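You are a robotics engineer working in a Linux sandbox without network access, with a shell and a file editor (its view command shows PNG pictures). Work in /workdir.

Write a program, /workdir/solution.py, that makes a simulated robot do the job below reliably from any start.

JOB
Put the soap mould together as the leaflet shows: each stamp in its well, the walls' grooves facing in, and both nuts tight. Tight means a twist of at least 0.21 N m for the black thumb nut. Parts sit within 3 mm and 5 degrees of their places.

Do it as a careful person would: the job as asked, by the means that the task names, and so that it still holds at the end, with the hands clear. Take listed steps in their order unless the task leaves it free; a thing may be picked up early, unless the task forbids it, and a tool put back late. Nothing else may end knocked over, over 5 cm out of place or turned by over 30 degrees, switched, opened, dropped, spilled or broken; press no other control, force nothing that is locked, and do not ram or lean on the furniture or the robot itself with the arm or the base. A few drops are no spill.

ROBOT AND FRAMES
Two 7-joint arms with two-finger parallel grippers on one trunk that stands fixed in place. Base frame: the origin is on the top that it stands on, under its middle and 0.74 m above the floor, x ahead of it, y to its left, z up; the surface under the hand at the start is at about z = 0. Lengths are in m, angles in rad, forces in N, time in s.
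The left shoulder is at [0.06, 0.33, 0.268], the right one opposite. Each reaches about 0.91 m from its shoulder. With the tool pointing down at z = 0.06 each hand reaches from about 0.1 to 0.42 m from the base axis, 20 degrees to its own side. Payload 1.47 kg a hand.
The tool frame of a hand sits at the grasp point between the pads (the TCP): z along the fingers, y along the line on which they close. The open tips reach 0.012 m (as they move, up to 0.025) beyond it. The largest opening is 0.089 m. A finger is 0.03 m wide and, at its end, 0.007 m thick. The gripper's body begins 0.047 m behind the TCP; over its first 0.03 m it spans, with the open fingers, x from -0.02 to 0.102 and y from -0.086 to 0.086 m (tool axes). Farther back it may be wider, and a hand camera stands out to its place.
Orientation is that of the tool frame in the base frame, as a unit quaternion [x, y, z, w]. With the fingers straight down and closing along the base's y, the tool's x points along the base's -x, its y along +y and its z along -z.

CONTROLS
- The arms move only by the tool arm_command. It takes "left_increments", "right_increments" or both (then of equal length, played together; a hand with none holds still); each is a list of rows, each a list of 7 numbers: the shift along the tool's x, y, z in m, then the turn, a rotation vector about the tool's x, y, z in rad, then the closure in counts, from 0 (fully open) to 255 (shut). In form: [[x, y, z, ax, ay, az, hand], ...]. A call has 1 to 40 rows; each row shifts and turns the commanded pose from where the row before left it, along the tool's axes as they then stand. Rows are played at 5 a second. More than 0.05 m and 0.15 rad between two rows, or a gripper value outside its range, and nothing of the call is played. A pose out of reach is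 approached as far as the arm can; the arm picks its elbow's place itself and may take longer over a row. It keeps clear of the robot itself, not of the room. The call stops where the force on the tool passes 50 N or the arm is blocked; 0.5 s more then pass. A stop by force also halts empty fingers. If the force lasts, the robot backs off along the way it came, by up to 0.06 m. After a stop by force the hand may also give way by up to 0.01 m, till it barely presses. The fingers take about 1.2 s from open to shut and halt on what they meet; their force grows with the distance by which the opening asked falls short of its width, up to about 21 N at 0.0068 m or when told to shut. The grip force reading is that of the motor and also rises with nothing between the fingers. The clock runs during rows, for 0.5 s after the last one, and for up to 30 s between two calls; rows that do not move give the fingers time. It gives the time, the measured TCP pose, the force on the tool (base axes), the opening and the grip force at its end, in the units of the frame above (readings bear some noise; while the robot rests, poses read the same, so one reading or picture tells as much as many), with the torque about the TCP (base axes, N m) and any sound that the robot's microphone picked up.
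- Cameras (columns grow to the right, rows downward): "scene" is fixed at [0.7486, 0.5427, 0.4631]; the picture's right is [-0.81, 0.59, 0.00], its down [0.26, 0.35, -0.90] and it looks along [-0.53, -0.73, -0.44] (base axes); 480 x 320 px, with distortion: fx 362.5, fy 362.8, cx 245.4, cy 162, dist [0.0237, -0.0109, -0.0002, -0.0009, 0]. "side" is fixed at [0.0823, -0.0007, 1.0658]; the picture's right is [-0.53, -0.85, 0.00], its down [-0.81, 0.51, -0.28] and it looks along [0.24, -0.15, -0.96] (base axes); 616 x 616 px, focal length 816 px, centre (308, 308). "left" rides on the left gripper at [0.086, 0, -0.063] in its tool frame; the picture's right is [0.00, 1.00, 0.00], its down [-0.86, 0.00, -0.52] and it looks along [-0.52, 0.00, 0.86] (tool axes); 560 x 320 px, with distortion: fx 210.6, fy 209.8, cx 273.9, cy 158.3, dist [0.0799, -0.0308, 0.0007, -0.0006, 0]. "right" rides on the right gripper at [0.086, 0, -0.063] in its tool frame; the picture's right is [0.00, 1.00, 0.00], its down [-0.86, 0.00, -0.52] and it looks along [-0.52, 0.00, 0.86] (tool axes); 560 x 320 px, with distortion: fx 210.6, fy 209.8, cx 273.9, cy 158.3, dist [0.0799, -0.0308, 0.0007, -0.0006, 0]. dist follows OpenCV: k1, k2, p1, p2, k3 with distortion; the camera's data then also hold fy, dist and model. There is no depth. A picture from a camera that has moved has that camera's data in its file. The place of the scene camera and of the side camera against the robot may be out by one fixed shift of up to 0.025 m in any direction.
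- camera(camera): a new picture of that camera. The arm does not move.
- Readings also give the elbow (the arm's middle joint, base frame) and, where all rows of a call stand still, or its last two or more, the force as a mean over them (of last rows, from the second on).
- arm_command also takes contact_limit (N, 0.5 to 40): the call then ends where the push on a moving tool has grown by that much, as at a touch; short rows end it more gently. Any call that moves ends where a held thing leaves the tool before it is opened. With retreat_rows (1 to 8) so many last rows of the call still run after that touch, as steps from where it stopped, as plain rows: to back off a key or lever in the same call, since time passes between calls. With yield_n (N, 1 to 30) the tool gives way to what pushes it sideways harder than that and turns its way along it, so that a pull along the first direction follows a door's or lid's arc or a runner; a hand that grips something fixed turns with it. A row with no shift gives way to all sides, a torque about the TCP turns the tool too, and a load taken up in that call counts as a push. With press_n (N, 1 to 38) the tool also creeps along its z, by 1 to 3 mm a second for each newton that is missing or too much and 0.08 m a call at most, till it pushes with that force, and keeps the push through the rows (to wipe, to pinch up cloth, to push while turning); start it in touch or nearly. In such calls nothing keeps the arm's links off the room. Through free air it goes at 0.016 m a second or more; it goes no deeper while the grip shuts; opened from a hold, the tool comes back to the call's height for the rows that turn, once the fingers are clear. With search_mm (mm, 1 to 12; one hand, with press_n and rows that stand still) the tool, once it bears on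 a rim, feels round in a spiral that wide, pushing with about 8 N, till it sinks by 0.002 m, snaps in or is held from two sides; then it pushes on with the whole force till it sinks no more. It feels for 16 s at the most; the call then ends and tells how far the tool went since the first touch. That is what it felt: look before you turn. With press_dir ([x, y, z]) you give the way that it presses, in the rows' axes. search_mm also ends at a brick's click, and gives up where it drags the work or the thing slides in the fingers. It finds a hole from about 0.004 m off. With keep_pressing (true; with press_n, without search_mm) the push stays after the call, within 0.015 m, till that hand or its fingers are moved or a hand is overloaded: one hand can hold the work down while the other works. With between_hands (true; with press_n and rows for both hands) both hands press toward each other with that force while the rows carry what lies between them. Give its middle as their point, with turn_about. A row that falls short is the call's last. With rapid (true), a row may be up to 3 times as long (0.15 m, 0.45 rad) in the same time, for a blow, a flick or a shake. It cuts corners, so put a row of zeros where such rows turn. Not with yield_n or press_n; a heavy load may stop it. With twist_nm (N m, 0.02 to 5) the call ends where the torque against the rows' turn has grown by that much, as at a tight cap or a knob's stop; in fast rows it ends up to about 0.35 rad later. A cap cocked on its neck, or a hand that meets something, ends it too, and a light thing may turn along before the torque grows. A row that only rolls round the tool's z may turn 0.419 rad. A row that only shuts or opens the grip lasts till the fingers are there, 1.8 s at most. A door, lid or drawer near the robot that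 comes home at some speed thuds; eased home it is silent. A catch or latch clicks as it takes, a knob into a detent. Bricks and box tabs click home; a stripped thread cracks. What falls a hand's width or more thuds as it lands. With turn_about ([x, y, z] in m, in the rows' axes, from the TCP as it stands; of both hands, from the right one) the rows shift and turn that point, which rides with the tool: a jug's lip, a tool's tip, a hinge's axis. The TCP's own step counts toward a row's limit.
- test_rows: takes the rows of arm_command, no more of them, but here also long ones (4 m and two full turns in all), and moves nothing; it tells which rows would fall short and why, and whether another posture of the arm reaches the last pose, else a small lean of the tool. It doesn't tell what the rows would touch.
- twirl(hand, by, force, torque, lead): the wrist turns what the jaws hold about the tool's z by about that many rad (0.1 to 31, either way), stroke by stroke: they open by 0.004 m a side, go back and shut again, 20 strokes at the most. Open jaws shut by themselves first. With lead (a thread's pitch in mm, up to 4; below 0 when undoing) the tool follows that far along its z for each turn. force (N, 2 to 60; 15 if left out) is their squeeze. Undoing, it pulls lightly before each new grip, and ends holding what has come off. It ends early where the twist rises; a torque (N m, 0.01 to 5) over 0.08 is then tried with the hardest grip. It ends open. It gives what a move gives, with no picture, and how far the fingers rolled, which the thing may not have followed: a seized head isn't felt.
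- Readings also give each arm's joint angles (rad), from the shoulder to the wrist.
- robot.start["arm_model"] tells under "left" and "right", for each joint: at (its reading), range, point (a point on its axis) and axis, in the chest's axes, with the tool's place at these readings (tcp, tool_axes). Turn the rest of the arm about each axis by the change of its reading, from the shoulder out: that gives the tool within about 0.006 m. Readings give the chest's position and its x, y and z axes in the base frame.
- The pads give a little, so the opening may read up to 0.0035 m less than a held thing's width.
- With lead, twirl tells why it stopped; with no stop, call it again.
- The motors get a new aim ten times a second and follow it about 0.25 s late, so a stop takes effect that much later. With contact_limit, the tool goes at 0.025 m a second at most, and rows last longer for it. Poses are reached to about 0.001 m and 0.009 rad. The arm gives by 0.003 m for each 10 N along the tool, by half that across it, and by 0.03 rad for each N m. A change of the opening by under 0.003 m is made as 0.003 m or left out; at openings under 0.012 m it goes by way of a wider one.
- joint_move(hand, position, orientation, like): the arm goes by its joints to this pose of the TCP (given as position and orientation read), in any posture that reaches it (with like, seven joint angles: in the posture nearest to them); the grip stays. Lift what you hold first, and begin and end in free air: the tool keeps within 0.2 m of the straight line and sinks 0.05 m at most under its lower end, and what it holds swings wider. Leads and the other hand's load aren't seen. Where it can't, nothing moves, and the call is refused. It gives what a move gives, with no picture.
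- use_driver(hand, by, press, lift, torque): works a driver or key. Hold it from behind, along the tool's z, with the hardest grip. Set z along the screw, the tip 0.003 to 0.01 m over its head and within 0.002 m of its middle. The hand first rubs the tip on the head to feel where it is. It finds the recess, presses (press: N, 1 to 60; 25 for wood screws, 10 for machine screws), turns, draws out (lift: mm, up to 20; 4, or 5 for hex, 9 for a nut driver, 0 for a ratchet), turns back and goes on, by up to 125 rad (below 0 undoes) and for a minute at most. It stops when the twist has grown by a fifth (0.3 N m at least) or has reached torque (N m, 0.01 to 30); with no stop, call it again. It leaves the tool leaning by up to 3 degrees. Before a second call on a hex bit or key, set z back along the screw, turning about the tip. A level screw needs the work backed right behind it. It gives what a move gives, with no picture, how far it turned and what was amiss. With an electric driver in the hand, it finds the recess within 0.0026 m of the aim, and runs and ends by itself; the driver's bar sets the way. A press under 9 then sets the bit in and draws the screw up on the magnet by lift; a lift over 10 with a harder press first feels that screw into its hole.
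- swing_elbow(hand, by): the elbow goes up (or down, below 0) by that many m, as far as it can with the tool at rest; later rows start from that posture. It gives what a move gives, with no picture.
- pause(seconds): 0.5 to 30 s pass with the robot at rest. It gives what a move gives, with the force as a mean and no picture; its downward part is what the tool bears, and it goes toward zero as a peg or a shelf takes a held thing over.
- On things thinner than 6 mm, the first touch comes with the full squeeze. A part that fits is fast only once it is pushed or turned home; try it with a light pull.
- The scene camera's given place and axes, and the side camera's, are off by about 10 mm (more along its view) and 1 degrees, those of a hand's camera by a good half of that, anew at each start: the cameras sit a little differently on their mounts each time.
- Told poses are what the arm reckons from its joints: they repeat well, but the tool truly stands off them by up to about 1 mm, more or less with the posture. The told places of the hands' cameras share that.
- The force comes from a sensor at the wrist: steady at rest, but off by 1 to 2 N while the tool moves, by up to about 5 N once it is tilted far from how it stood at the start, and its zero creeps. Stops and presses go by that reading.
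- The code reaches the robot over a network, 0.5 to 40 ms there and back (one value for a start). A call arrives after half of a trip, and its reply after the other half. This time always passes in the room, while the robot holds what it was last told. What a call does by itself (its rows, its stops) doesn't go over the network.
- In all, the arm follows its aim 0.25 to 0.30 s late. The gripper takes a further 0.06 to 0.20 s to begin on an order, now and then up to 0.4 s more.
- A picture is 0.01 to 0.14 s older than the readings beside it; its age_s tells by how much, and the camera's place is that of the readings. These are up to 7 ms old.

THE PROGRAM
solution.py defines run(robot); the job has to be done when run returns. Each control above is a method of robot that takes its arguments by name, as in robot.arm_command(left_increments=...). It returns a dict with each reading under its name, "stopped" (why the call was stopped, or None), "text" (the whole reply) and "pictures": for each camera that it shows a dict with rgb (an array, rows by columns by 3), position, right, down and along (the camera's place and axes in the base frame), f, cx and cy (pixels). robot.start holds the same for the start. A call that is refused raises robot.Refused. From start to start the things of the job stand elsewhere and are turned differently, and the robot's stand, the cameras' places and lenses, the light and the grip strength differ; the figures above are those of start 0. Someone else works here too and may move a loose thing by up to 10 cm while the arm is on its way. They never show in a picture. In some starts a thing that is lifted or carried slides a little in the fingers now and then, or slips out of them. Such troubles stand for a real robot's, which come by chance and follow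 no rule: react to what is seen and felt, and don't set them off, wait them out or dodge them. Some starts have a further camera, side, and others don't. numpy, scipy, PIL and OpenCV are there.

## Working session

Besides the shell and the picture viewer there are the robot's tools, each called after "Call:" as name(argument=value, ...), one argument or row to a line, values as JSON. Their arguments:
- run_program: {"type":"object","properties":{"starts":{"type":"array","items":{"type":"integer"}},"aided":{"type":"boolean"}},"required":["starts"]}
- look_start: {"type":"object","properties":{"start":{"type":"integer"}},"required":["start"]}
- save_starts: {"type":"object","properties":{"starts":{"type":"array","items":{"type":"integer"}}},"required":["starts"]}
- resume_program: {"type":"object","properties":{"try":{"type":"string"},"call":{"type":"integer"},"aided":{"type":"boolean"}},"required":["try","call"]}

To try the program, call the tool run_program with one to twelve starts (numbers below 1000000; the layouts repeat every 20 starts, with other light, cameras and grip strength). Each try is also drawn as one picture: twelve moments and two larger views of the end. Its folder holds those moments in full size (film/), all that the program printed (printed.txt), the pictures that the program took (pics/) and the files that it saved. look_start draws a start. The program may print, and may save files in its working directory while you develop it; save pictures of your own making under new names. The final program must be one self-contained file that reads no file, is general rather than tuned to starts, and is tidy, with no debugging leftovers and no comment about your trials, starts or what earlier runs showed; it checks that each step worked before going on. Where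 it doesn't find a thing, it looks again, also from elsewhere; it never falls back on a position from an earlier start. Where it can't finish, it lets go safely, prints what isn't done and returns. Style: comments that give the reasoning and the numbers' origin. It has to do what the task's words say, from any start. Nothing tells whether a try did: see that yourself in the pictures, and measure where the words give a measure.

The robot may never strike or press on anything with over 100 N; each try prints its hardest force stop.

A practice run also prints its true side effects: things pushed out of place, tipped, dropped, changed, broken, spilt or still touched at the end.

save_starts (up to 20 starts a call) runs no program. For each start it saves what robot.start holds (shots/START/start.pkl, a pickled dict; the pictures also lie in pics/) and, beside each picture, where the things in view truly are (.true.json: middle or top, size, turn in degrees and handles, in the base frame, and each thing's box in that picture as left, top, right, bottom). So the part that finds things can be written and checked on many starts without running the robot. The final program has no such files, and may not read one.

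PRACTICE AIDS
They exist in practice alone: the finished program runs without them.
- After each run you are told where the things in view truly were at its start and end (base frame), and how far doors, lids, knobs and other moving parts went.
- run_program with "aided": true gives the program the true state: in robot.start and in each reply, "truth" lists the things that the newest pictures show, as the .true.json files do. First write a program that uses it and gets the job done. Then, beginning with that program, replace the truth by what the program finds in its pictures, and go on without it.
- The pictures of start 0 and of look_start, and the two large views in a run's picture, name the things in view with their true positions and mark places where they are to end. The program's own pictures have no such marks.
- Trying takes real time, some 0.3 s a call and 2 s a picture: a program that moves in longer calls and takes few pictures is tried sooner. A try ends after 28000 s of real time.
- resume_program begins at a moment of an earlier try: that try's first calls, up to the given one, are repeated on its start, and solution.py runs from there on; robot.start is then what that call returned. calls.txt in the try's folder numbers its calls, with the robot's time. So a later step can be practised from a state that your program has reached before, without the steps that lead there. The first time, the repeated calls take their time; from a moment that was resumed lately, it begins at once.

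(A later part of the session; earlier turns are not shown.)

```bash
cd /workdir && cat src/20_view* 
```

```text
# --------------------------------------------------------------------------------------
# Pictures and edge fits
# --------------------------------------------------------------------------------------

class View:
    """A picture of a hand camera. Its pose follows that hand's calibration."""

    def __init__(self, picture, hand):
        self.hand, self.opening = hand, hand.opening
        axes = np.array([picture["right"], picture["down"], picture["along"]], float).T
        # The place comes from the tool's reading, since moves are reckoned in that; the picture's
        # axes have more digits than the tool's quaternion.
        self.tool = shift(*hand.pose[:3, 3])
        self.tool[:3, :3] = Rotation.from_matrix(axes @ CAMERA_IN_TOOL[:3, :3].T).as_matrix()
        self.told = self.tool @ CAMERA_IN_TOOL
        self.focal = np.float32([picture["f"], picture.get("fy", picture["f"])])
        self.centre = np.float32([picture["cx"], picture["cy"]])
        self.dist = np.float32(picture.get("dist", np.zeros(5)))
        self.rgb = cv2.GaussianBlur(np.asarray(picture["rgb"], np.float32), (0, 0), 0.6)
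        self.mask_fingers()

    @property
    def pose(self):
        return self.told @ self.hand.mount

    def pixels(self, local):
        """Pixels of points given in the camera's frame."""
        depth = np.maximum(local[..., 2], 1e-3)
        x, y = local[..., 0] / depth, local[..., 1] / depth
        k1, k2, p1, p2, k3 = self.dist
        r2 = np.minimum(x * x + y * y, 2.6)     # past the corners the polynomial folds back
        gain = 1 + r2 * (k1 + r2 * (k2 + r2 * k3))
        bent = [x * gain + 2 * p1 * x * y + p2 * (r2 + 2 * x * x),
                y * gain + p1 * (r2 + 2 * y * y) + 2 * p2 * x * y]
        return np.stack(bent, -1) * self.focal + self.centre

    def project(self, points):
        return self.pixels(apply(inv(self.pose), points))

    def shows(self, pixels, border=3):
        """Which pixels lie in the picture and beside the fingers."""
        inner = np.clip(pixels, border, np.array(self.rgb.shape[1::-1]) - 1 - border)
        columns, rows = np.moveaxis(np.int32(inner.round()), -1, 0)
        return (inner == pixels).all(-1) & (self.fingers[rows, columns] == 0)

    def sample(self, pixels):
        pixels = pixels.astype(np.float32)
        return cv2.remap(self.rgb, pixels[..., 0], pixels[..., 1], cv2.INTER_LINEAR, borderMode=cv2.BORDER_REPLICATE)

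    def mask_fingers(self):
        self.fingers = np.zeros(self.rgb.shape[:2], np.uint8)
        to_camera = inv(CAMERA_IN_TOOL @ self.hand.mount)
        for box in finger_boxes(self.opening):
            corners = self.pixels(apply(to_camera, box.grown(0.7 * MM).corners()))
            cv2.fillConvexPoly(self.fingers, cv2.convexHull(np.int32(corners.round())), 1)

    def from_above(self, grid):
        """The picture as it falls on a grid of points, and where it shows them."""
        to_camera = np.float32(inv(self.pose))
        local = grid @ to_camera[:3, :3].T + to_camera[:3, 3]
        pixels = self.pixels(local)
        return self.sample(pixels), self.shows(pixels) & (local[..., 2] > 0.02)

    def edge_offsets(self, pixels, normals, reach):
        """For each pixel, how far along its normal the best edge lies, and how strong that is."""
        steps = np.arange(-reach - 1.0, reach + 1.01, 0.5)
        line = pixels[:, None] + steps[:, None] * normals[:, None]
        along = normals[:, None, ::-1] * [1, -1]
        profile = sum(self.sample(line + k * along) for k in (-1, 0, 1)) / 3
        slope = np.linalg.norm(profile[:, 2:] - profile[:, :-2], axis=2)
        before, here, after = slope[:, :-2], slope[:, 1:-1], slope[:, 2:]
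        steps = steps[2:-2]
        nearness = np.exp(-(steps / reach) ** 2)
        merit = np.sqrt(here) * nearness * ((here >= before) & (here > after))
        best = np.arange(len(pixels)), merit.argmax(1)
        curve = np.minimum(before[best] - 2 * here[best] + after[best], -1e-6)
        offsets = steps[best[1]] + np.clip(0.25 * (before[best] - after[best]) / curve, -0.25, 0.25)
        # Grain and contrast both grow with the root of the brightness, so shade does not matter.
        strength = here[best] / np.sqrt(profile.mean((1, 2)) + 10) * (merit[best] > 0)
        return offsets, strength


class Fit:
    """A pose found in pictures: 'support' is the share of the expected edges that are there."""

    def __init__(self, pose, support, count):
        self.pose, self.support, self.count = pose, support, count


def edge_terms(view, shape, pose, reach, others=()):
    """Compares a shape's visible edges with a picture.

    Gives the edge points, their offsets in pixels, their weights, the edges' strengths, and how
    the offsets change as the points shift in the shape's frame.
    """
    to_camera = inv(view.pose) @ pose
    eye = inv(to_camera)[:3, 3]
    points, tangents, weights = shape.visible_edges(eye)
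    local = apply(to_camera, points)
    pixels = view.pixels(local)
    keep = view.shows(pixels, reach + 2) & (local[:, 2] > 0.02)
    for box in others:
        keep[keep] = ~box.hides(apply(pose, points[keep]), view.pose[:3, 3])
    points, tangents, weights, local, pixels = (a[keep] for a in (points, tangents, weights, local, pixels))
    if not len(points):
        return points, weights, weights, weights, points
    rates = np.stack([view.pixels(local + 1e-5 * to_camera[:3, k]) - pixels for k in range(3)], -1) / 1e-5
    running = np.einsum("nij,nj->ni", rates, tangents)
    normals = unit(running)[:, ::-1] * [1, -1]
    offsets, strength = view.edge_offsets(pixels, normals, reach)
    # Points that crowd into one pixel tell no more than one would.
    weights = weights * np.minimum(1, np.linalg.norm(running, axis=1) * shape.spacing / 2)
    return points, offsets, weights, strength, np.einsum("ni,nij->nj", normals, rates)


def fit(views, shape, start, spread, reaches=(5, 3.5, 2.5, 2, 1.5), others=(), mount_of=None, motions=()):
    """Draws a shape onto its edges in the views, by Gauss-Newton steps with a shrinking search.

    'spread' tells how far the pose may be from 'start' along and about the shape's axes, and
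    'motions' are steps that it may have made besides. With 'mount_of', that hand's camera mount
    is fitted as well.
    """
    mount_spread = [8 * MM] * 3 + [1 * DEG] * 3     # "a good half" of 10 mm and 1 degree
    variance = np.diag(np.r_[spread, mount_spread] ** 2)
    variance[:6, :6] += sum(np.outer(motion, motion) for motion in motions)
    stiffness = np.linalg.inv(variance)
    pose, support, count = start, 0.0, 0.0
    for reach in reaches if views else ():
        rates, offsets, weights, strengths = [], [], [], []
        for view in views:
            points, offset, weight, strength, rate = edge_terms(view, shape, pose, reach, others)
            to_camera = inv(view.pose) @ pose
            seen_rate = rate @ to_camera[:3, :3].T * (view.hand is mount_of)
            rates.append(np.c_[rate, np.cross(points, rate),
                               -seen_rate, -np.cross(apply(to_camera, points), seen_rate)])
            offsets.append(offset), weights.append(weight), strengths.append(strength)
        rates, offsets, weights, strengths = map(np.concatenate, (rates, offsets, weights, strengths))
        count = weights.sum()
        if count < 5:
            return Fit(start, 0.0, count)
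        trust = strengths ** 2 / (strengths ** 2 + 0.4 ** 2)
        away = np.r_[six_of(inv(start) @ pose), six_of(mount_of.mount) if mount_of else np.zeros(6)]
        change = np.zeros(12)
        for _ in range(6):
            left = offsets - rates @ change
            weight = weights * trust / (1 + (left / (0.3 * reach)) ** 2)
            change = np.linalg.solve((rates.T * weight) @ rates + stiffness,
                                     (rates.T * weight) @ offsets - stiffness @ away)
        pose = pose @ step(change[:6])
        if mount_of:
            mount_of.mount = mount_of.mount @ step(change[6:])
        support = (weights * trust * np.exp(-(left / 0.9) ** 2)).sum() / count
    return Fit(pose, support, count)


def edge_field(image):
    """Edge directions as doubled angles, so that clutter and edges off the plane cancel in a mean."""
    image = np.sqrt(image + 10)
    gx, gy = cv2.Sobel(image, -1, 0, 1) / 8, cv2.Sobel(image, -1, 1, 0) / 8
    xx, yy, xy = (np.einsum("ijk,ijk->ij", a, b) for a, b in ((gx, gx), (gy, gy), (gx, gy)))
    return (xx - yy + 2j * xy) / (xx + yy + 0.2 ** 2)


class Plan:
    """Several views laid over the x-y plane of a frame, as a map with x down its rows."""

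    def __init__(self, views, frame, area, pitch):
        self.views, self.frame, self.pitch = views, frame @ shift(area[0], area[2]), pitch
        self.steps = np.arange(0, area[1] - area[0], pitch), np.arange(0, area[3] - area[2], pitch)
        self.edges = self.mean(edge_field)

    def mean(self, measure):
        """The mean of a measure over the views that show a place; what only one shows counts for less."""
        x, y = np.meshgrid(*self.steps, indexing="ij")
        grid = np.float32(apply(self.frame, np.stack([x, y, 0 * x], -1)))
        total, self.count = 0, np.float32(0)
        for view in self.views:
            image, seen = view.from_above(grid)
            total, self.count = total + measure(image) * seen, self.count + seen
        return total / (self.count + np.float32(0.3))

    def match(self, outline, yaws):
        """For each place, how well the outline (points, tangents, weights) fits, and at which yaw."""
        points, tangents, weights = outline
        margin = int(np.hypot(*points[:, :2].T).max() / self.pitch) + 2
        size = [fft.next_fast_len(count + margin) for count in self.edges.shape]
        spectrum = fft.fft2(np.complex64(self.edges), size)
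        best, best_yaw = np.full(self.edges.shape, -1.0), np.zeros(self.edges.shape)
        for yaw in yaws:
            cells = np.int32(np.round(apply(turn(EZ, yaw), points)[:, :2] / self.pitch))
            template = np.zeros(size, np.complex64)
            np.add.at(template, tuple(cells.T), -weights * np.exp(2j * (np.arctan2(*tangents.T[1::-1]) + yaw)))
            score = fft.ifft2(spectrum * fft.fft2(template).conj()).real[:best.shape[0], :best.shape[1]]
            score = score / weights[weights > 0].sum()
            best_yaw[score > best] = yaw
            best = np.maximum(best, score)
        return best, best_yaw

    def peaks(self, score, yaws, least, most, apart=8 * MM):
        """The scores and poses of the best places."""
        size = 2 * int(apart / self.pitch) + 1
        cells = np.argwhere((score >= cv2.dilate(score, np.ones((size, size), np.uint8))) & (score > least))
        return [(score[row, column], self.frame @ shift(row * self.pitch, column * self.pitch) @ turn(EZ, yaws[row, column]))
                for row, column in cells[np.argsort(-score[tuple(cells.T)])][:most]]
```

```bash
cd /workdir && cat src/30_find*
```

```text
# --------------------------------------------------------------------------------------
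# Finding things
# --------------------------------------------------------------------------------------

TABLE = (0.05, 0.62, -0.72, 0.66)       # the ranges of x and y that the hands reach
FELT = 8 * MM                           # the tray and the rack are boards with felt on them
FLOORS = np.array([0, FELT, 2 * FELT])  # the highest is that of the bar's supports
SURE, PLAUSIBLE, DOUBTFUL = 0.6, 0.45, 0.3      # for the share of a thing's edges that are seen
LEVEL = [8 * MM, 8 * MM, 0.3 * MM, 0.1 * DEG, 0.1 * DEG, 3 * DEG]   # spread of what stands on the table


def levelled(pose, height):
    return shift(*pose[:2, 3], height) @ turn(EZ, yaw_of(pose))


def find_base(views, others=()):
    """The best fit of the base in any one view, since a camera not yet calibrated misjudges distances."""
    points, tangents, weights = BASE.outline(np.eye(4))
    starts = []
    for view in views:
        plan = Plan([view], shift(z=BASE_TOP), TABLE, 4 * MM)
        score, yaws = plan.match((points, tangents, np.ones_like(weights)), np.arange(0, 180, 3) * DEG)
        starts += [(score, view, pose) for score, pose in plan.peaks(score, yaws, 0.1, 2)]
    fits = [fit([view], BASE, pose, [8 * MM] * 3 + [1 * DEG] * 3, (5, 4, 3, 2, 1.5), others)
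            for _, view, pose in sorted(starts, key=lambda start: -start[0])[:10]]
    return max(fits, key=lambda found: found.support * min(found.count, 200), default=None)


def calibrate(hand, views, base):
    """Fits a hand's camera mount to the base, from the middle view outwards; gives the base's fit."""
    middle = len(views) // 2
    for some in (views[middle:middle + 1], views[middle - 1:middle + 2], views, views):
        found = fit(some, BASE, levelled(base, BASE_TOP), LEVEL, (12, 9, 6, 4, 3, 2) if len(some) < len(views)
                    else (6, 4, 3, 2, 1.5, 1.5), mount_of=hand)
        base = found.pose
    return found


def find_leaflet(views):
    """The leaflet's pose, or None. It leans back by 30 degrees somewhere ahead of the base."""
    starts = []
    for foot in np.arange(0.38, 0.62, 0.008):
        plan = Plan(views, shift(foot) @ LEAFLET_SLOPE, (-0.02, 0.32, -0.55, 0.45), 4 * MM)
        starts += plan.peaks(*plan.match(LEAFLET.outline(np.eye(4)), np.arange(-8, 9, 2) * DEG), 0.15, 1)
    fits = [fit(views, LEAFLET, pose, [10 * MM] * 3 + [2 * DEG] * 3)
            for _, pose in sorted(starts, key=lambda start: -start[0])[:3]]
    best = max(fits, key=lambda found: found.support, default=None)
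    return best.pose if best and best.support > 0.3 else None


class Thing:
    """A part where it was seen; 'quality' tells how well its edges and its colour were there."""

    def __init__(self, kind, pose, quality=1.0, count=0.0):
        self.kind, self.pose, self.quality, self.count = kind, pose, quality, count
        self.failures = 0

    @property
    def place(self):
        return self.pose[:3, 3]

    @property
    def tilt(self):
        return np.arccos(min(abs(self.pose[2, 2]), 1))

    def boxes(self):
        return [box.moved(self.pose) for box in self.kind.shape.boxes]


def nearest_views(views, point, most=6):
    """The closest views that show a point, all of one hand, as the arms disagree by a little."""
    views = sorted((view for view in views if view.shows(view.project(point[None]), 10)[0]
                    and (point - view.pose[:3, 3]) @ view.pose[:3, 2] > 0),
                   key=lambda view: np.linalg.norm(view.pose[:3, 3] - point))
    by_hand = [[view for view in views if view.hand is hand][:most] for hand in {view.hand for view in views}]
    return max(by_hand, default=[],
               key=lambda some: sum(np.linalg.norm(view.pose[:3, 3] - point) ** -2 for view in some))


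def colour_share(views, kind, pose, others=()):
    points = apply(pose, kind.core)
    points = points[points[:, 2] >= np.median(points[:, 2]) - 2 * MM]
    hits = []
    for view in views:
        pixels = view.project(points)
        keep = view.shows(pixels)
        for box in others:
            keep &= ~box.hides(points, view.pose[:3, 3])
        hits += list(kind.coloured(view.sample(pixels[None]))[0, keep])
    return np.mean(hits) if hits else 0.0


def examine(views, kind, start, spread, others=(), reaches=(5, 3.5, 2.5, 2, 1.5)):
    """Fits a part near a start pose, either way round."""
    others = [box for box in others
              if np.linalg.norm(box.pose[:3, 3] - start[:3, 3]) < np.linalg.norm(box.half) + kind.length / 2 + 0.08]
    fits = [fit(views, kind.shape, start @ twin, spread, reaches, others) for twin in kind.twins]
    best = max(fits, key=lambda found: found.support)
    colour = min(1, colour_share(views, kind, best.pose, others) / 0.6)
    return Thing(kind, best.pose, best.support * colour, best.count)


def rests(kind):
    """The ways a part may lie, the likelier first: its attitudes and the heights of its top.

    It lies on the table or on the felt of the tray or rack, 8 mm higher; the bar also on its
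    supports. Discs that are tilted or on edge are tried from wherever their colour shows.
    """
    floors = np.array([16, 8, 0] if kind is BAR else [8, 0]) * MM
    attitudes = [np.eye(4)] + ([turn(EX, np.pi / 2)] if len(kind.twins) > 1 else [])
    return [(attitude, floors + 2 * kind.below_middle(attitude)) for attitude in attitudes]


class Search:
    """Looks for parts in an area of the table, in the given views."""

    def __init__(self, views, area=TABLE):
        self.views, self.area, self.plans = views, area, {}

    def plan(self, height):
        level = round(height / (2 * MM))
        if level not in self.plans:
            self.plans[level] = Plan(self.views, shift(z=level * 2 * MM), self.area, 1.5 * MM)
        return self.plans[level]

    def colours(self, kind, plan, radius):
        return cv2.GaussianBlur(plan.mean(kind.coloured), (0, 0), radius / plan.pitch)

    def outlines(self, kind, attitude, tops):
        down = shift(z=-kind.below_middle(attitude)) @ attitude
        yaws = [0] if kind.round else np.arange(0, np.pi, 6 * MM / kind.length)
        starts = []
        for top in tops:
            plan = self.plan(top)
            score, yaw = plan.match(kind.shape.outline(down), yaws)
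            colour = np.minimum(1, 2 * self.colours(kind, plan, 6 * MM if kind.round else 1.5 * MM))
            starts += [(score, shift(z=top - pose[2, 3]) @ pose @ down)
                       for score, pose in plan.peaks(score * colour, yaw, 0.2, 8)]
        return [pose for _, pose in sorted(starts, key=lambda start: -start[0])]

    def blobs(self, kind):
        """Places where a disc's colour stands out. Felt has the nut's colour but is less dark."""
        plan = self.plan(0.016)
        score = self.colours(kind, plan, 6 * MM)
        if kind is NUT:
            bright = plan.mean(lambda image: np.log(image.max(-1) + 10))
            inner, outer = (cv2.GaussianBlur(bright, (0, 0), radius / plan.pitch) for radius in (6 * MM, 18 * MM))
            score = score * (outer - inner) * (plan.count > 1)
        else:
            score = score - self.colours(kind, plan, 18 * MM)
        return [pose for _, pose in plan.peaks(score, 0 * score, 0.08, 6)]

    def tumbled(self, kind, place, others):
        """The best fit of a disc at any tilt."""
        views = nearest_views(self.views, place, 4)
        starts = [shift(*place) @ turn(EZ, yaw) @ turn(EX, tilt * DEG)
                  for tilt in (25, 55, 90) for yaw in np.arange(0, 360 if tilt < 90 else 180, 45) * DEG]
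        spread = [6 * MM] * 3 + [15 * DEG] * 3
        fits = sorted((fit(views, kind.shape, start, spread, (5, 3.5, 2.5)) for start in starts),
                      key=lambda found: -found.support)
        return max((examine(nearest_views(self.views, place), kind, found.pose, spread, others, (3, 2, 1.5))
                    for found in fits[:3]), key=lambda thing: thing.quality)

    def find(self, kind, count, others):
        """Up to 'count' parts of a kind that lie clear of the boxes in 'others', the best first."""
        found = []

        def free(thing):
            return clearance(thing.boxes(), others) > -3 * MM and -6 * MM < thing.place[2] - kind.below_middle(thing.pose) < 0.05

        def best(least):
            kept = []
            for thing in sorted(found, key=lambda thing: -thing.quality):
                if thing.quality > least and all(clearance(thing.boxes(), other.boxes()) > -3 * MM for other in kept):
                    kept.append(thing)
            return kept[:count]

        for attitude, tops in rests(kind):
            if len(best(SURE)) < count:
                tilt = 15 * DEG if kind.round else 4 * DEG
                starts = [start for start in self.outlines(kind, attitude, tops) if free(Thing(kind, start))]
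                found += filter(free, (examine(nearest_views(self.views, start[:3, 3]), kind, start,
                                               [4 * MM] * 3 + [tilt] * 3, others) for start in starts[:2 * count + 4]))
        if kind.round and len(best(SURE)) < count:
            sure = [box for thing in best(SURE) for box in thing.boxes()]
            places = [pose[:3, 3] for pose in self.blobs(kind) if clearance([Box(pose, [MM] * 3)], others + sure) > 0]
            found += filter(free, (self.tumbled(kind, place, others) for place in places[:count + 2]))
        self.found = found  # dev
        return best(DOUBTFUL)


def disc_pose(place, normal):
    """A disc's pose with its z up and its x level."""
    normal = normal * (1 if normal[2] >= 0 else -1)
    yaw = np.arctan2(normal[0], -normal[1]) if normal[2] < np.cos(0.5 * DEG) else 0
    return shift(*place) @ turn(EZ, yaw) @ turn(EX, np.arccos(min(normal[2], 1)))
```

```bash
cd /workdir && cat src/50_hand* src/55_grips*
```

```text
# --------------------------------------------------------------------------------------
# Moving a hand
# --------------------------------------------------------------------------------------

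CAMERA_IN_TOOL = np.array([[0.0, -0.8563, -0.5164, 0.086],
                           [1.0, 0.0, 0.0, 0.0],
                           [0.0, -0.5164, 0.8563, -0.063],
                           [0.0, 0.0, 0.0, 1.0]])
COUNTS = [255, 225, 200, 150, 100, 50, 0]                       # closure against opening, as read
OPENINGS = [0.0, 0.0101, 0.0187, 0.0367, 0.0538, 0.0722, 0.0889]
WIDE = OPENINGS[-1]
SAFE = 0.125            # above the studs with the nuts on them, the tallest things but the leaflet
ELBOW_OUT = 0.40        # the forearm stands 0.11 out from the elbow, and furniture may be near


class Mishap(Exception):
    """A step did not work out; the part is looked for anew and the step is tried again."""


class Impasse(Exception):
    """The job cannot go on."""


class Blocked(Mishap):
    """A hand did not get to a pose."""


class Slip(Mishap):
    def __init__(self, kind, pose):
        super().__init__(f"the {kind.name} slipped out of the fingers")
        self.kind, self.pose = kind, pose


class Load:
    """A part in the fingers, with its pose in the tool's frame."""

    def __init__(self, kind, grip, pose):
        self.kind, self.grip, self.pose = kind, grip, pose

    def follow(self, view):
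        """Corrects the pose if a picture shows that the part has slid; tells whether it has.

        One view tells little about depth. But between the pads a part can only sink and swing, and
        it is taken to have done the least that explains the picture. A disc's swing does no harm.
        """
        to_part, start = inv(self.pose), view.tool @ self.pose
        down, axis = to_part[:3, :3] @ unit(view.tool[2, :3] * [-1, 0, -1]), to_part[:3, 1]
        pads = apply(to_part, [0, 0, tip_reach(self.grip.width) - 8 * MM])
        # Besides, a plate may be gripped a little off its place, and a disc's rounded edges make it look farther off.
        slack = -2.5 * unit(apply(inv(start), view.pose[:3, 3])) if self.kind.round else 0.8 * np.cross(down, axis)
        motions = np.array([np.r_[slack * MM, 0, 0, 0], np.r_[down * MM, 0, 0, 0], np.r_[np.cross(pads, axis), axis] * DEG])

        def slid(slack, sink, swing):
            return shift(*pads) @ turn(axis, swing * DEG) @ shift(*-pads) @ step(np.dot([slack, sink], motions[:2]))

        def best(guesses, spreads):
            fits = [fit([view], self.kind.shape, start @ slid(*guess), [0.2 * MM] * 3 + [0.1 * DEG] * 3, (4, 3, 2, 1.5),
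                        motions=motions * np.array(spreads)[:, None]) for guess in itertools.product(*guesses)]
            found = max(fits, key=lambda found: found.support * min(found.count, 0.8 * fits[0].count))
            return found.support, *np.linalg.lstsq(motions.T, six_of(inv(start) @ found.pose), rcond=None)[0][1:]

        still = best([(0, 1, -1), [0], [0]], [1, 0, 0])
        sunk = best([(0, 1, -1), (2, 4, 6, 8), [0]], [1, 1.5, 0])
        swung = still if self.kind.round else best([[0], (1, -2, 4, 7), (3, -3, 6, -6, 9, -9, 12, -12)], [1, 1.5, 2])
        dev("  in hand", np.array(still), np.array(sunk), np.array(swung))  # dev
        if swung[0] > max(still[0], sunk[0]) + 0.12 and abs(swung[2]) > 2.5:
            self.pose = self.pose @ slid(0, *swung[1:])
        elif sunk[0] > still[0] + 0.1 and sunk[1] > 2:
            self.pose = self.pose @ slid(0, sunk[1], 0)
        else:
            return False
        dev("  SLID", to_part @ self.pose)  # dev
        return True


def raised(pose, height):
    return shift(z=height) @ pose


def way_out(tool):
    """The steepest way out from between the pads."""
    return unit(EZ - tool[2, 1] * tool[:3, 1])


def line(begin, end, pace=0.03, spin=0.12):
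    """The poses of the rows that lead straight from one pose to another."""
    way, roll = end[:3, 3] - begin[:3, 3], six_of(inv(begin) @ end)[3:]
    count = int(np.ceil(max(np.linalg.norm(way) / pace, np.linalg.norm(roll) / spin, 1) - 1e-6))
    return [shift(*(t * way)) @ begin @ turn(roll, t) for t in np.arange(1, count + 1) / count]


def looking(at, yaw, lean, distance):
    """The tool pose that has a point in the middle of its picture. A lean raises the camera's side."""
    pose = pointing_down([0, 0, 0], yaw) @ turn(EY, lean)
    camera = pose @ CAMERA_IN_TOOL
    return shift(*(np.asarray(at) - distance * camera[:3, 2] - camera[:3, 3])) @ pose


class Arm:
    """The joints of one arm. Left to itself, the arm swings its elbow out as the tool turns and
    does not mind the room, so long ways are gone by the joints, in postures chosen here."""

    def __init__(self, start, name):
        model = start["arm_model"][name]
        self.at, self.range, self.axes = (np.array(model[key], float) for key in ("at", "range", "axis"))
        self.points = np.array(model["point"]) + start["chest position"]
        self.tool = shift(*np.add(model["tcp"], start["chest position"]))
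        self.tool[:3, :3] = Rotation.from_matrix(np.transpose(model["tool_axes"])).as_matrix()
        self.shoulder = self.points[0]
        self.side = np.sign(self.shoulder[1])
        # Elbow and wrist keep off their stops and off the straight line, so that rows can go on from there.
        self.range += [0.12, -0.12]
        self.range[3], self.range[5, 0] = (0.25, 3.12), 0.12

    def bearing(self, point):
        return np.arctan2(*(point[:2] - self.shoulder[:2])[::-1])

    def radius(self, point):
        return np.linalg.norm(point[:2] - self.shoulder[:2])

    def outside(self, point, radius):
        """The point, moved away from the shoulder's axis if it is nearer than that."""
        return point + (point - self.shoulder) * [1, 1, 0] * max(0, radius / self.radius(point) - 1)

    def links(self, joints):
        """The joints' points and axes and the tool's pose at these angles."""
        motion, points, axes = np.eye(4), [], []
        for point, axis, angle in zip(self.points, self.axes, joints - self.at):
            points.append(motion[:3, :3] @ point + motion[:3, 3])
            axes.append(motion[:3, :3] @ axis)
            joint = turn(axis, angle)
            joint[:3, 3] = point - joint[:3, :3] @ point
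            motion = motion @ joint
        return np.array(points), np.array(axes), motion @ self.tool

    def solve(self, pose, joints):
        """Newton steps to a pose with the third joint held; gives the angles or None."""
        joints, free = np.array(joints, float), [0, 1, 3, 4, 5, 6]
        for _ in range(25):
            points, axes, tool = self.links(joints)
            error = np.r_[pose[:3, 3] - tool[:3, 3], cv2.Rodrigues(pose[:3, :3] @ tool[:3, :3].T)[0].ravel()]
            if abs(error).max() < 1e-3:
                joints = wrap(joints)
                return joints if ((self.range[:, 0] < joints) & (joints < self.range[:, 1])).all() else None
            rates = np.c_[np.cross(axes, tool[:3, 3] - points), axes][free]
            change = np.linalg.solve(rates @ rates.T + 1e-4 * np.eye(6), rates @ error)
            joints[free] += change / max(1, abs(change).max() / 0.6)
        return None

    def elbow_out(self, joints):
        return self.side * self.links(joints)[0][3, 1]

    def wrist_turn(self, pose):
        """About the last joint's angle: the way out from the shoulder against the camera's side."""
        sideways = pose[:3, 0] + np.cross(EZ, pose[:3, 1])
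        return wrap(self.bearing(pose[:3, 3]) - np.arctan2(sideways[1], sideways[0]))

    def posture(self, pose, like=None):
        """The angles for a pose, with the elbow as in 'like' or as upright as may be; else None."""
        bearing = self.bearing(pose[:3, 3] - 0.2 * pose[:3, 2])
        guesses = [[bearing, -0.2, swivel, 2.0, 0, 1.3, self.wrist_turn(pose)]
                   for swivel in (0, 0.35, -0.35, 0.7, -0.7, 1.05, -1.05)]
        for guess in guesses if like is None else [like] + guesses:
            joints = self.solve(pose, guess)
            # Inwards the camera's pole stands between the arms.
            if joints is not None and 0.16 < self.elbow_out(joints) < ELBOW_OUT:
                return joints
        return None

    def route(self, begin, end, boxes, obstacles, splits=3):
        """Postures that lead from one to another, going straight in the joints, or None."""
        way = [begin + t * (end - begin) for t in np.linspace(0, 1, 13)]
        tools = [self.links(joints)[2] for joints in way]
        swept = [moved(boxes, tool) for tool in tools]
        # Nowhere on the way may things be much worse than they are at its ends.
        margins = np.array([(lowest(some) - SAFE + 0.01, clearance(some, obstacles) - 0.015,
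                             ELBOW_OUT + 0.015 - self.elbow_out(joints)) for some, joints in zip(swept, way)])
        if (margins >= np.minimum(0, np.minimum(margins[0], margins[-1]) - 2 * MM)).all():
            return [end]
        for lift in (0.03, 0.09) if splits else ():
            middle = tools[6].copy()
            middle[:3, 3] = self.outside((tools[0][:3, 3] + tools[-1][:3, 3]) / 2, 0.27) + lift * EZ
            between = self.posture(middle)
            first = between is not None and self.route(begin, between, boxes, obstacles, splits - 1)
            second = first and self.route(between, end, boxes, obstacles, splits - 1)
            if second:
                return first + second
        return None


class Hand(Arm):
    """An arm at work. Rows count from the commanded pose, so that is tracked as 'aim'."""

    def __init__(self, robot, name):
        super().__init__(robot.start, name)
        self.robot, self.name = robot, name
        self.closure = 0
        self.mount = np.eye(4)      # where the camera truly sits, against where it is told to
        self.load = None
        self.note(robot.start)
        self.aim = self.pose.copy()

    def note(self, reply):
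        self.reply = reply
        self.pose = shift(*reply[self.name + "_position"])
        self.pose[:3, :3] = Rotation.from_quat(reply[self.name + "_orientation"]).as_matrix()
        self.joints = np.array(reply[self.name + "_joint angles"])
        self.opening = reply[self.name + "_opening"]
        self.force = np.array(reply.get(self.name + "_mean force", reply[self.name + "_ft_force"]))
        self.torque = np.array(reply[self.name + "_wrist_torque"])  # dev
        return reply

    def check_load(self):
        if self.load and self.opening < 0.4 * self.load.grip.width:
            load, self.load = self.load, None
            raise Slip(load.kind, self.pose @ load.pose)

    def held(self):
        return moved(self.load.kind.shape.boxes, self.load.pose) if self.load else []

    def boxes(self):
        return gripper_boxes(self.opening) + self.held()

    def over(self, tool):
        """The pose above this one at which the hand and its load are at a safe height."""
        return raised(tool, max(0, SAFE - lowest(moved(self.boxes(), tool))))

    def rows(self, poses):
        steps = [[*map(float, six_of(inv(a) @ b)), self.closure] for a, b in zip([self.aim] + poses, poses)]
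        return {self.name + "_increments": steps}

    def play(self, poses, **options):
        """Runs through the poses; tells whether it got to the end."""
        poses = [pose for begin, end in zip([self.aim] + poses, poses) for pose in line(begin, end)]
        for first in range(0, len(poses), 40):
            part = poses[first:first + 40]
            reply = self.note(self.robot.arm_command(**self.rows(part), **options))
            done = not reply["stopped"] and "hand out of reach" not in reply["text"]
            if "row's line" in (reply["stopped"] or ""):
                passed = [self.aim] + [pose for begin, end in zip([self.aim] + part, part)
                                       for pose in line(begin, end, 0.2 * MM)]
                self.aim = min(passed, key=lambda pose: np.linalg.norm(pose[:3, 3] - self.pose[:3, 3]))
            else:
                self.aim = part[-1] if done else self.pose.copy()
            self.check_load()
            if not done:
                return False
        return True

    def move(self, target, pace=0.03, settle=0, **options):
        """Goes straight. The arm needs two rows at rest to settle for a picture."""
        return self.play(line(self.aim, target, pace) + [target] * settle, **options)

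    def reaches(self, target):
        return "every row is in reach" in self.robot.test_rows(**self.rows(line(self.aim, target)))["text"]

    def rise(self):
        if lowest(moved(self.boxes(), self.aim)) < SAFE - 5 * MM:
            self.move(self.over(self.aim))

    def travel(self, target, obstacles, like=None):
        """Goes to a pose by way of a safe height."""
        self.rise()
        end = self.posture(target, like)
        route = end is not None and self.route(self.joints, end, self.boxes(), obstacles)
        if not route:
            raise Blocked(f"the {self.name} hand has no way to {target[:3, 3].round(2)}")
        for joints in route:
            pose = target if joints is end else self.links(joints)[2]
            try:
                reply = self.note(self.robot.joint_move(
                    hand=self.name, position=pose[:3, 3].tolist(), like=joints.tolist(),
                    orientation=Rotation.from_matrix(pose[:3, :3]).as_quat().tolist()))
            except self.robot.Refused as refusal:
                raise Blocked(f"the {self.name} hand may not go to {pose[:3, 3].round(2)}: {refusal}")
            self.aim = self.pose.copy() if reply["stopped"] else pose
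            self.check_load()
            if reply["stopped"]:
                raise Blocked(f"the {self.name} hand was stopped: {reply['stopped']}")

    def open_to(self, width):
        self.load = None
        self.closure = int(round(np.interp(width, OPENINGS, COUNTS)))
        self.play([self.aim])

    def twirl(self, **options):
        reply = self.note(self.robot.twirl(hand=self.name, **options))
        self.aim, self.closure = self.pose.copy(), int(np.interp(self.opening, OPENINGS, COUNTS))
        return reply

    def look(self):
        return View(self.robot.camera(camera=self.name)["pictures"][self.name], self)


# --------------------------------------------------------------------------------------
# Choosing grips
# --------------------------------------------------------------------------------------

class Grip:
    """A way to hold a part: the tool's pose in the part's frame and the width between the pads."""

    def __init__(self, tips, width, cost, straight):
        self.tool, self.width, self.cost, self.straight = tips @ shift(z=-tip_reach(width)), width, cost, straight


@cache
def grips_of(kind):
    """Every grip that is worth a try. Leaning about the closing line takes the wrist away from the
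    shoulder for parts close to it; grips off the middle dodge neighbours."""
    grips, down = [], turn(EX, np.pi)
    if kind.round:
        # A stamp stands 9.5 mm out of its well, and the tips have to stay above the base.
        depths = np.array([13, 9, 6] if kind is NUT else [8, 6, 4.5]) * MM
        for face in [np.eye(4)] if kind is NUT else [np.eye(4), down]:
            for lean in np.array([0, 12, -12, 24, -24, 36, -36, 50, -50, 70, -70, 90]) * DEG:
                for rank, depth in enumerate(depths):
                    past = (depth - kind.height / 2) * np.cos(lean) + (6 * MM if abs(lean) > 60 * DEG else 0)
                    # Sideways, the low corner of a leaning finger comes nearer to the middle.
                    for aside in {0, 8 * MM * np.sign(lean)}:
                        grips.append(Grip(face @ down @ turn(EY, lean) @ shift(aside, 0, past), kind.width,
                                          rank ** 2 + abs(lean) + 40 * abs(aside), lean == 0))
        return grips
    end = kind.length / 2 - 10 * MM
    offsets = [x for x in np.array([0, 14, 27, 40, 55]) * MM if x < end - 5 * MM] + [end] * (kind is not BAR)
    for quarter in range(4):
        width, height = (kind.height, kind.width) if quarter % 2 else (kind.width, kind.height)
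        for rank, depth in enumerate(min(18 * MM, height - 1.2 * MM) * np.array([1, 0.72])):
            for offset in {side * x for x in offsets for side in (-1, 1)}:
                for lean in np.array([0, 10, -10, 20, -20, 30, -30]) * DEG:
                    for yaw in (0, np.pi):
                        tips = (turn(EX, quarter * np.pi / 2) @ shift(offset, 0, height / 2 - depth)
                                @ turn(EZ, yaw) @ down @ turn(EY, lean))
                        grips.append(Grip(tips, width, 1.5 * rank + (offset / 0.03) ** 2 + abs(lean), lean == 0))
    return grips


class Hold:
    """A hand at a part: the tool's pose, the arm's posture, how wide the fingers open there, and a cost."""

    def __init__(self, hand, grip, tool, opening, cost, joints=None):
        self.hand, self.grip, self.tool, self.opening, self.cost, self.joints = hand, grip, tool, opening, cost, joints


def is_barred(barred, hand, tool):
    return any(other is hand and distance(bad, tool) < 8 * MM for other, bad in barred)


class Site:
    """Where a part is to be taken or left: the poses it may have there and what stands around.

    'gaps' are the gaps between pad and part to try for the open fingers, the widest first.
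    """

    def __init__(self, kind, poses, obstacles, floor, gaps, barred=(), costs=None, steepest=42 * DEG):
        self.kind, self.floor, self.gaps, self.barred, self.steepest = kind, floor, gaps, barred, steepest
        self.poses = np.array([pose @ alike for pose in poses for alike in kind.alike])
        self.costs = np.repeat(costs or [0] * len(poses), len(kind.alike))
        place = poses[0][:3, 3]
        self.obstacles = [box for box in obstacles
                          if np.linalg.norm((box.pose[:3, 3] - place)[:2]) < np.linalg.norm(box.half) + 0.3]

    def tools(self, grip):
        """The tool's poses for a grip that come from above, with the cost of their slant."""
        tools = self.poses @ grip.tool
        tilts, slopes = np.arccos(np.clip(-tools[:, 2, 2], -1, 1)), np.arcsin(abs(tools[:, 2, 1]).clip(0, 1))
        good = (tilts < self.steepest) & (slopes < (9 if self.kind.round else 32) * DEG)
        return list(zip(tools[good], (self.costs + (tilts / (20 * DEG)) ** 2 + (slopes / (6 * DEG)) ** 2 * self.kind.round)[good]))

    def least(self, grip):
        return min((cost for _, cost in self.tools(grip)), default=np.inf)

    def hold(self, hand, grip, limit=np.inf):
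        """The cheapest hold with a grip that is free and in reach, or None."""
        holds = []
        for tool, cost in self.tools(grip):
            if (cost > limit or lowest(moved(finger_boxes(grip.width), tool)) < self.floor
                    or is_barred(self.barred, hand, tool)):
                continue
            cost += (hand.wrist_turn(tool) / 2.4) ** 4
            # Things that are not looked for, as the bin, are up to 0.07 high.
            cost += (max(0, 0.075 - lowest([CAMERA_BOX.moved(tool)])) / 0.02) ** 2
            for gap in self.gaps:
                opening = max(grip.width + 2 * gap, 0.0135)   # narrower openings are reached by way of a wider one
                room = clearance(moved(gripper_boxes(opening), tool), self.obstacles)
                if room > 1.2 * MM:
                    holds.append(Hold(hand, grip, tool, opening, cost + (5 * MM / min(room, gap + MM, 0.012)) ** 2))
                if room > gap:
                    break
        for hold in sorted((hold for hold in holds if hold.cost < limit), key=lambda hold: hold.cost):
            hold.joints = hand.posture(hold.tool)
            above = raised(hold.tool, SAFE + self.kind.height - lowest(moved(finger_boxes(grip.width), hold.tool)) - 0.018)
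            if hold.joints is not None and hand.posture(above, hold.joints) is not None:
                hold.cost += 6 * abs(hold.joints[2]) + (max(0, hold.joints[3] - 2.95) / 0.12) ** 2
                return hold
        return None


def direct_way(hands, grips, source, target):
    """The cheapest pair of holds that takes a part from one site to another in one grip, or None."""
    best, limit = None, np.inf
    for least, grip in sorted(((grip.cost + source.least(grip) + target.least(grip), grip) for grip in grips),
                              key=lambda pair: pair[0]):
        for hand in hands:
            if least + 1 >= limit:
                return best
            take = source.hold(hand, grip, limit - grip.cost)
            leave = take and target.hold(hand, grip, limit - grip.cost - take.cost)
            if leave and grip.cost + take.cost + leave.cost < limit:
                best, limit = (take, leave), grip.cost + take.cost + leave.cost
    return best


def best_holds(hand, grips, site, most):
    holds = []
    for grip in sorted(grips, key=lambda grip: grip.cost + site.least(grip)):
        if len(holds) < most and np.isfinite(site.least(grip)):
            holds += filter(None, [site.hold(hand, grip)])
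    return holds


def meeting(first, second):
    """A pose for a part, midway between the arms, at which each hand can have its tool pose on it."""
    (_, left), (_, right) = sorted((first, second), key=lambda pair: -pair[0].side)
    across = unit(right[:3, 2] - left[:3, 2])
    upright = np.eye(4)
    upright[:3, :3] = Rotation.align_vectors([EY], [across])[0].as_matrix()
    poses = [shift(0.36, 0, 0.23) @ turn(EY, angle * DEG) @ upright for angle in range(0, 360, 15)]
    # The hands should come from above and have their cameras turned away from the arms.
    for pose in sorted(poses, key=lambda pose: (pose @ (left + right))[2, 2] - 0.2 * (pose @ (left + right))[0, 0])[:8]:
        if all(hand.posture(pose @ tool @ shift(z=back)) is not None for hand, tool in (first, second) for back in (0, -0.07)):
            return pose
    return None


def handover_way(hands, grips, source, target):
    """For a part that lies on its side or upside down: a hold to take it, a grip for the other hand
    from the side that is to be up, and the part's pose as it changes hands. None if there is none."""
    kind, options = source.kind, []
    for giver, taker in (hands, hands[::-1]):
        leaves = best_holds(taker, [grip for grip in grips if grip.straight], target, 10)
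        for take in best_holds(giver, [grip for grip in grips if grip.straight or kind.round], source, 60) if leaves else ():
            giving = moved(gripper_boxes(take.opening), take.grip.tool)
            for leave in leaves:
                for alike in kind.alike:
                    tool = alike @ leave.grip.tool
                    room = clearance(giving, moved(gripper_boxes(leave.grip.width + 0.02), tool))
                    if room > 2 * MM:
                        cost = take.cost + 0.1 * take.grip.cost + leave.cost + leave.grip.cost + (0.02 / room) ** 2
                        options.append((cost, take, leave, tool))
    for _, take, leave, tool in sorted(options, key=lambda option: option[0])[:40]:
        pose = meeting((take.hand, take.grip.tool), (leave.hand, tool))
        if pose is not None:
            return take, leave, tool, pose
    return None
```

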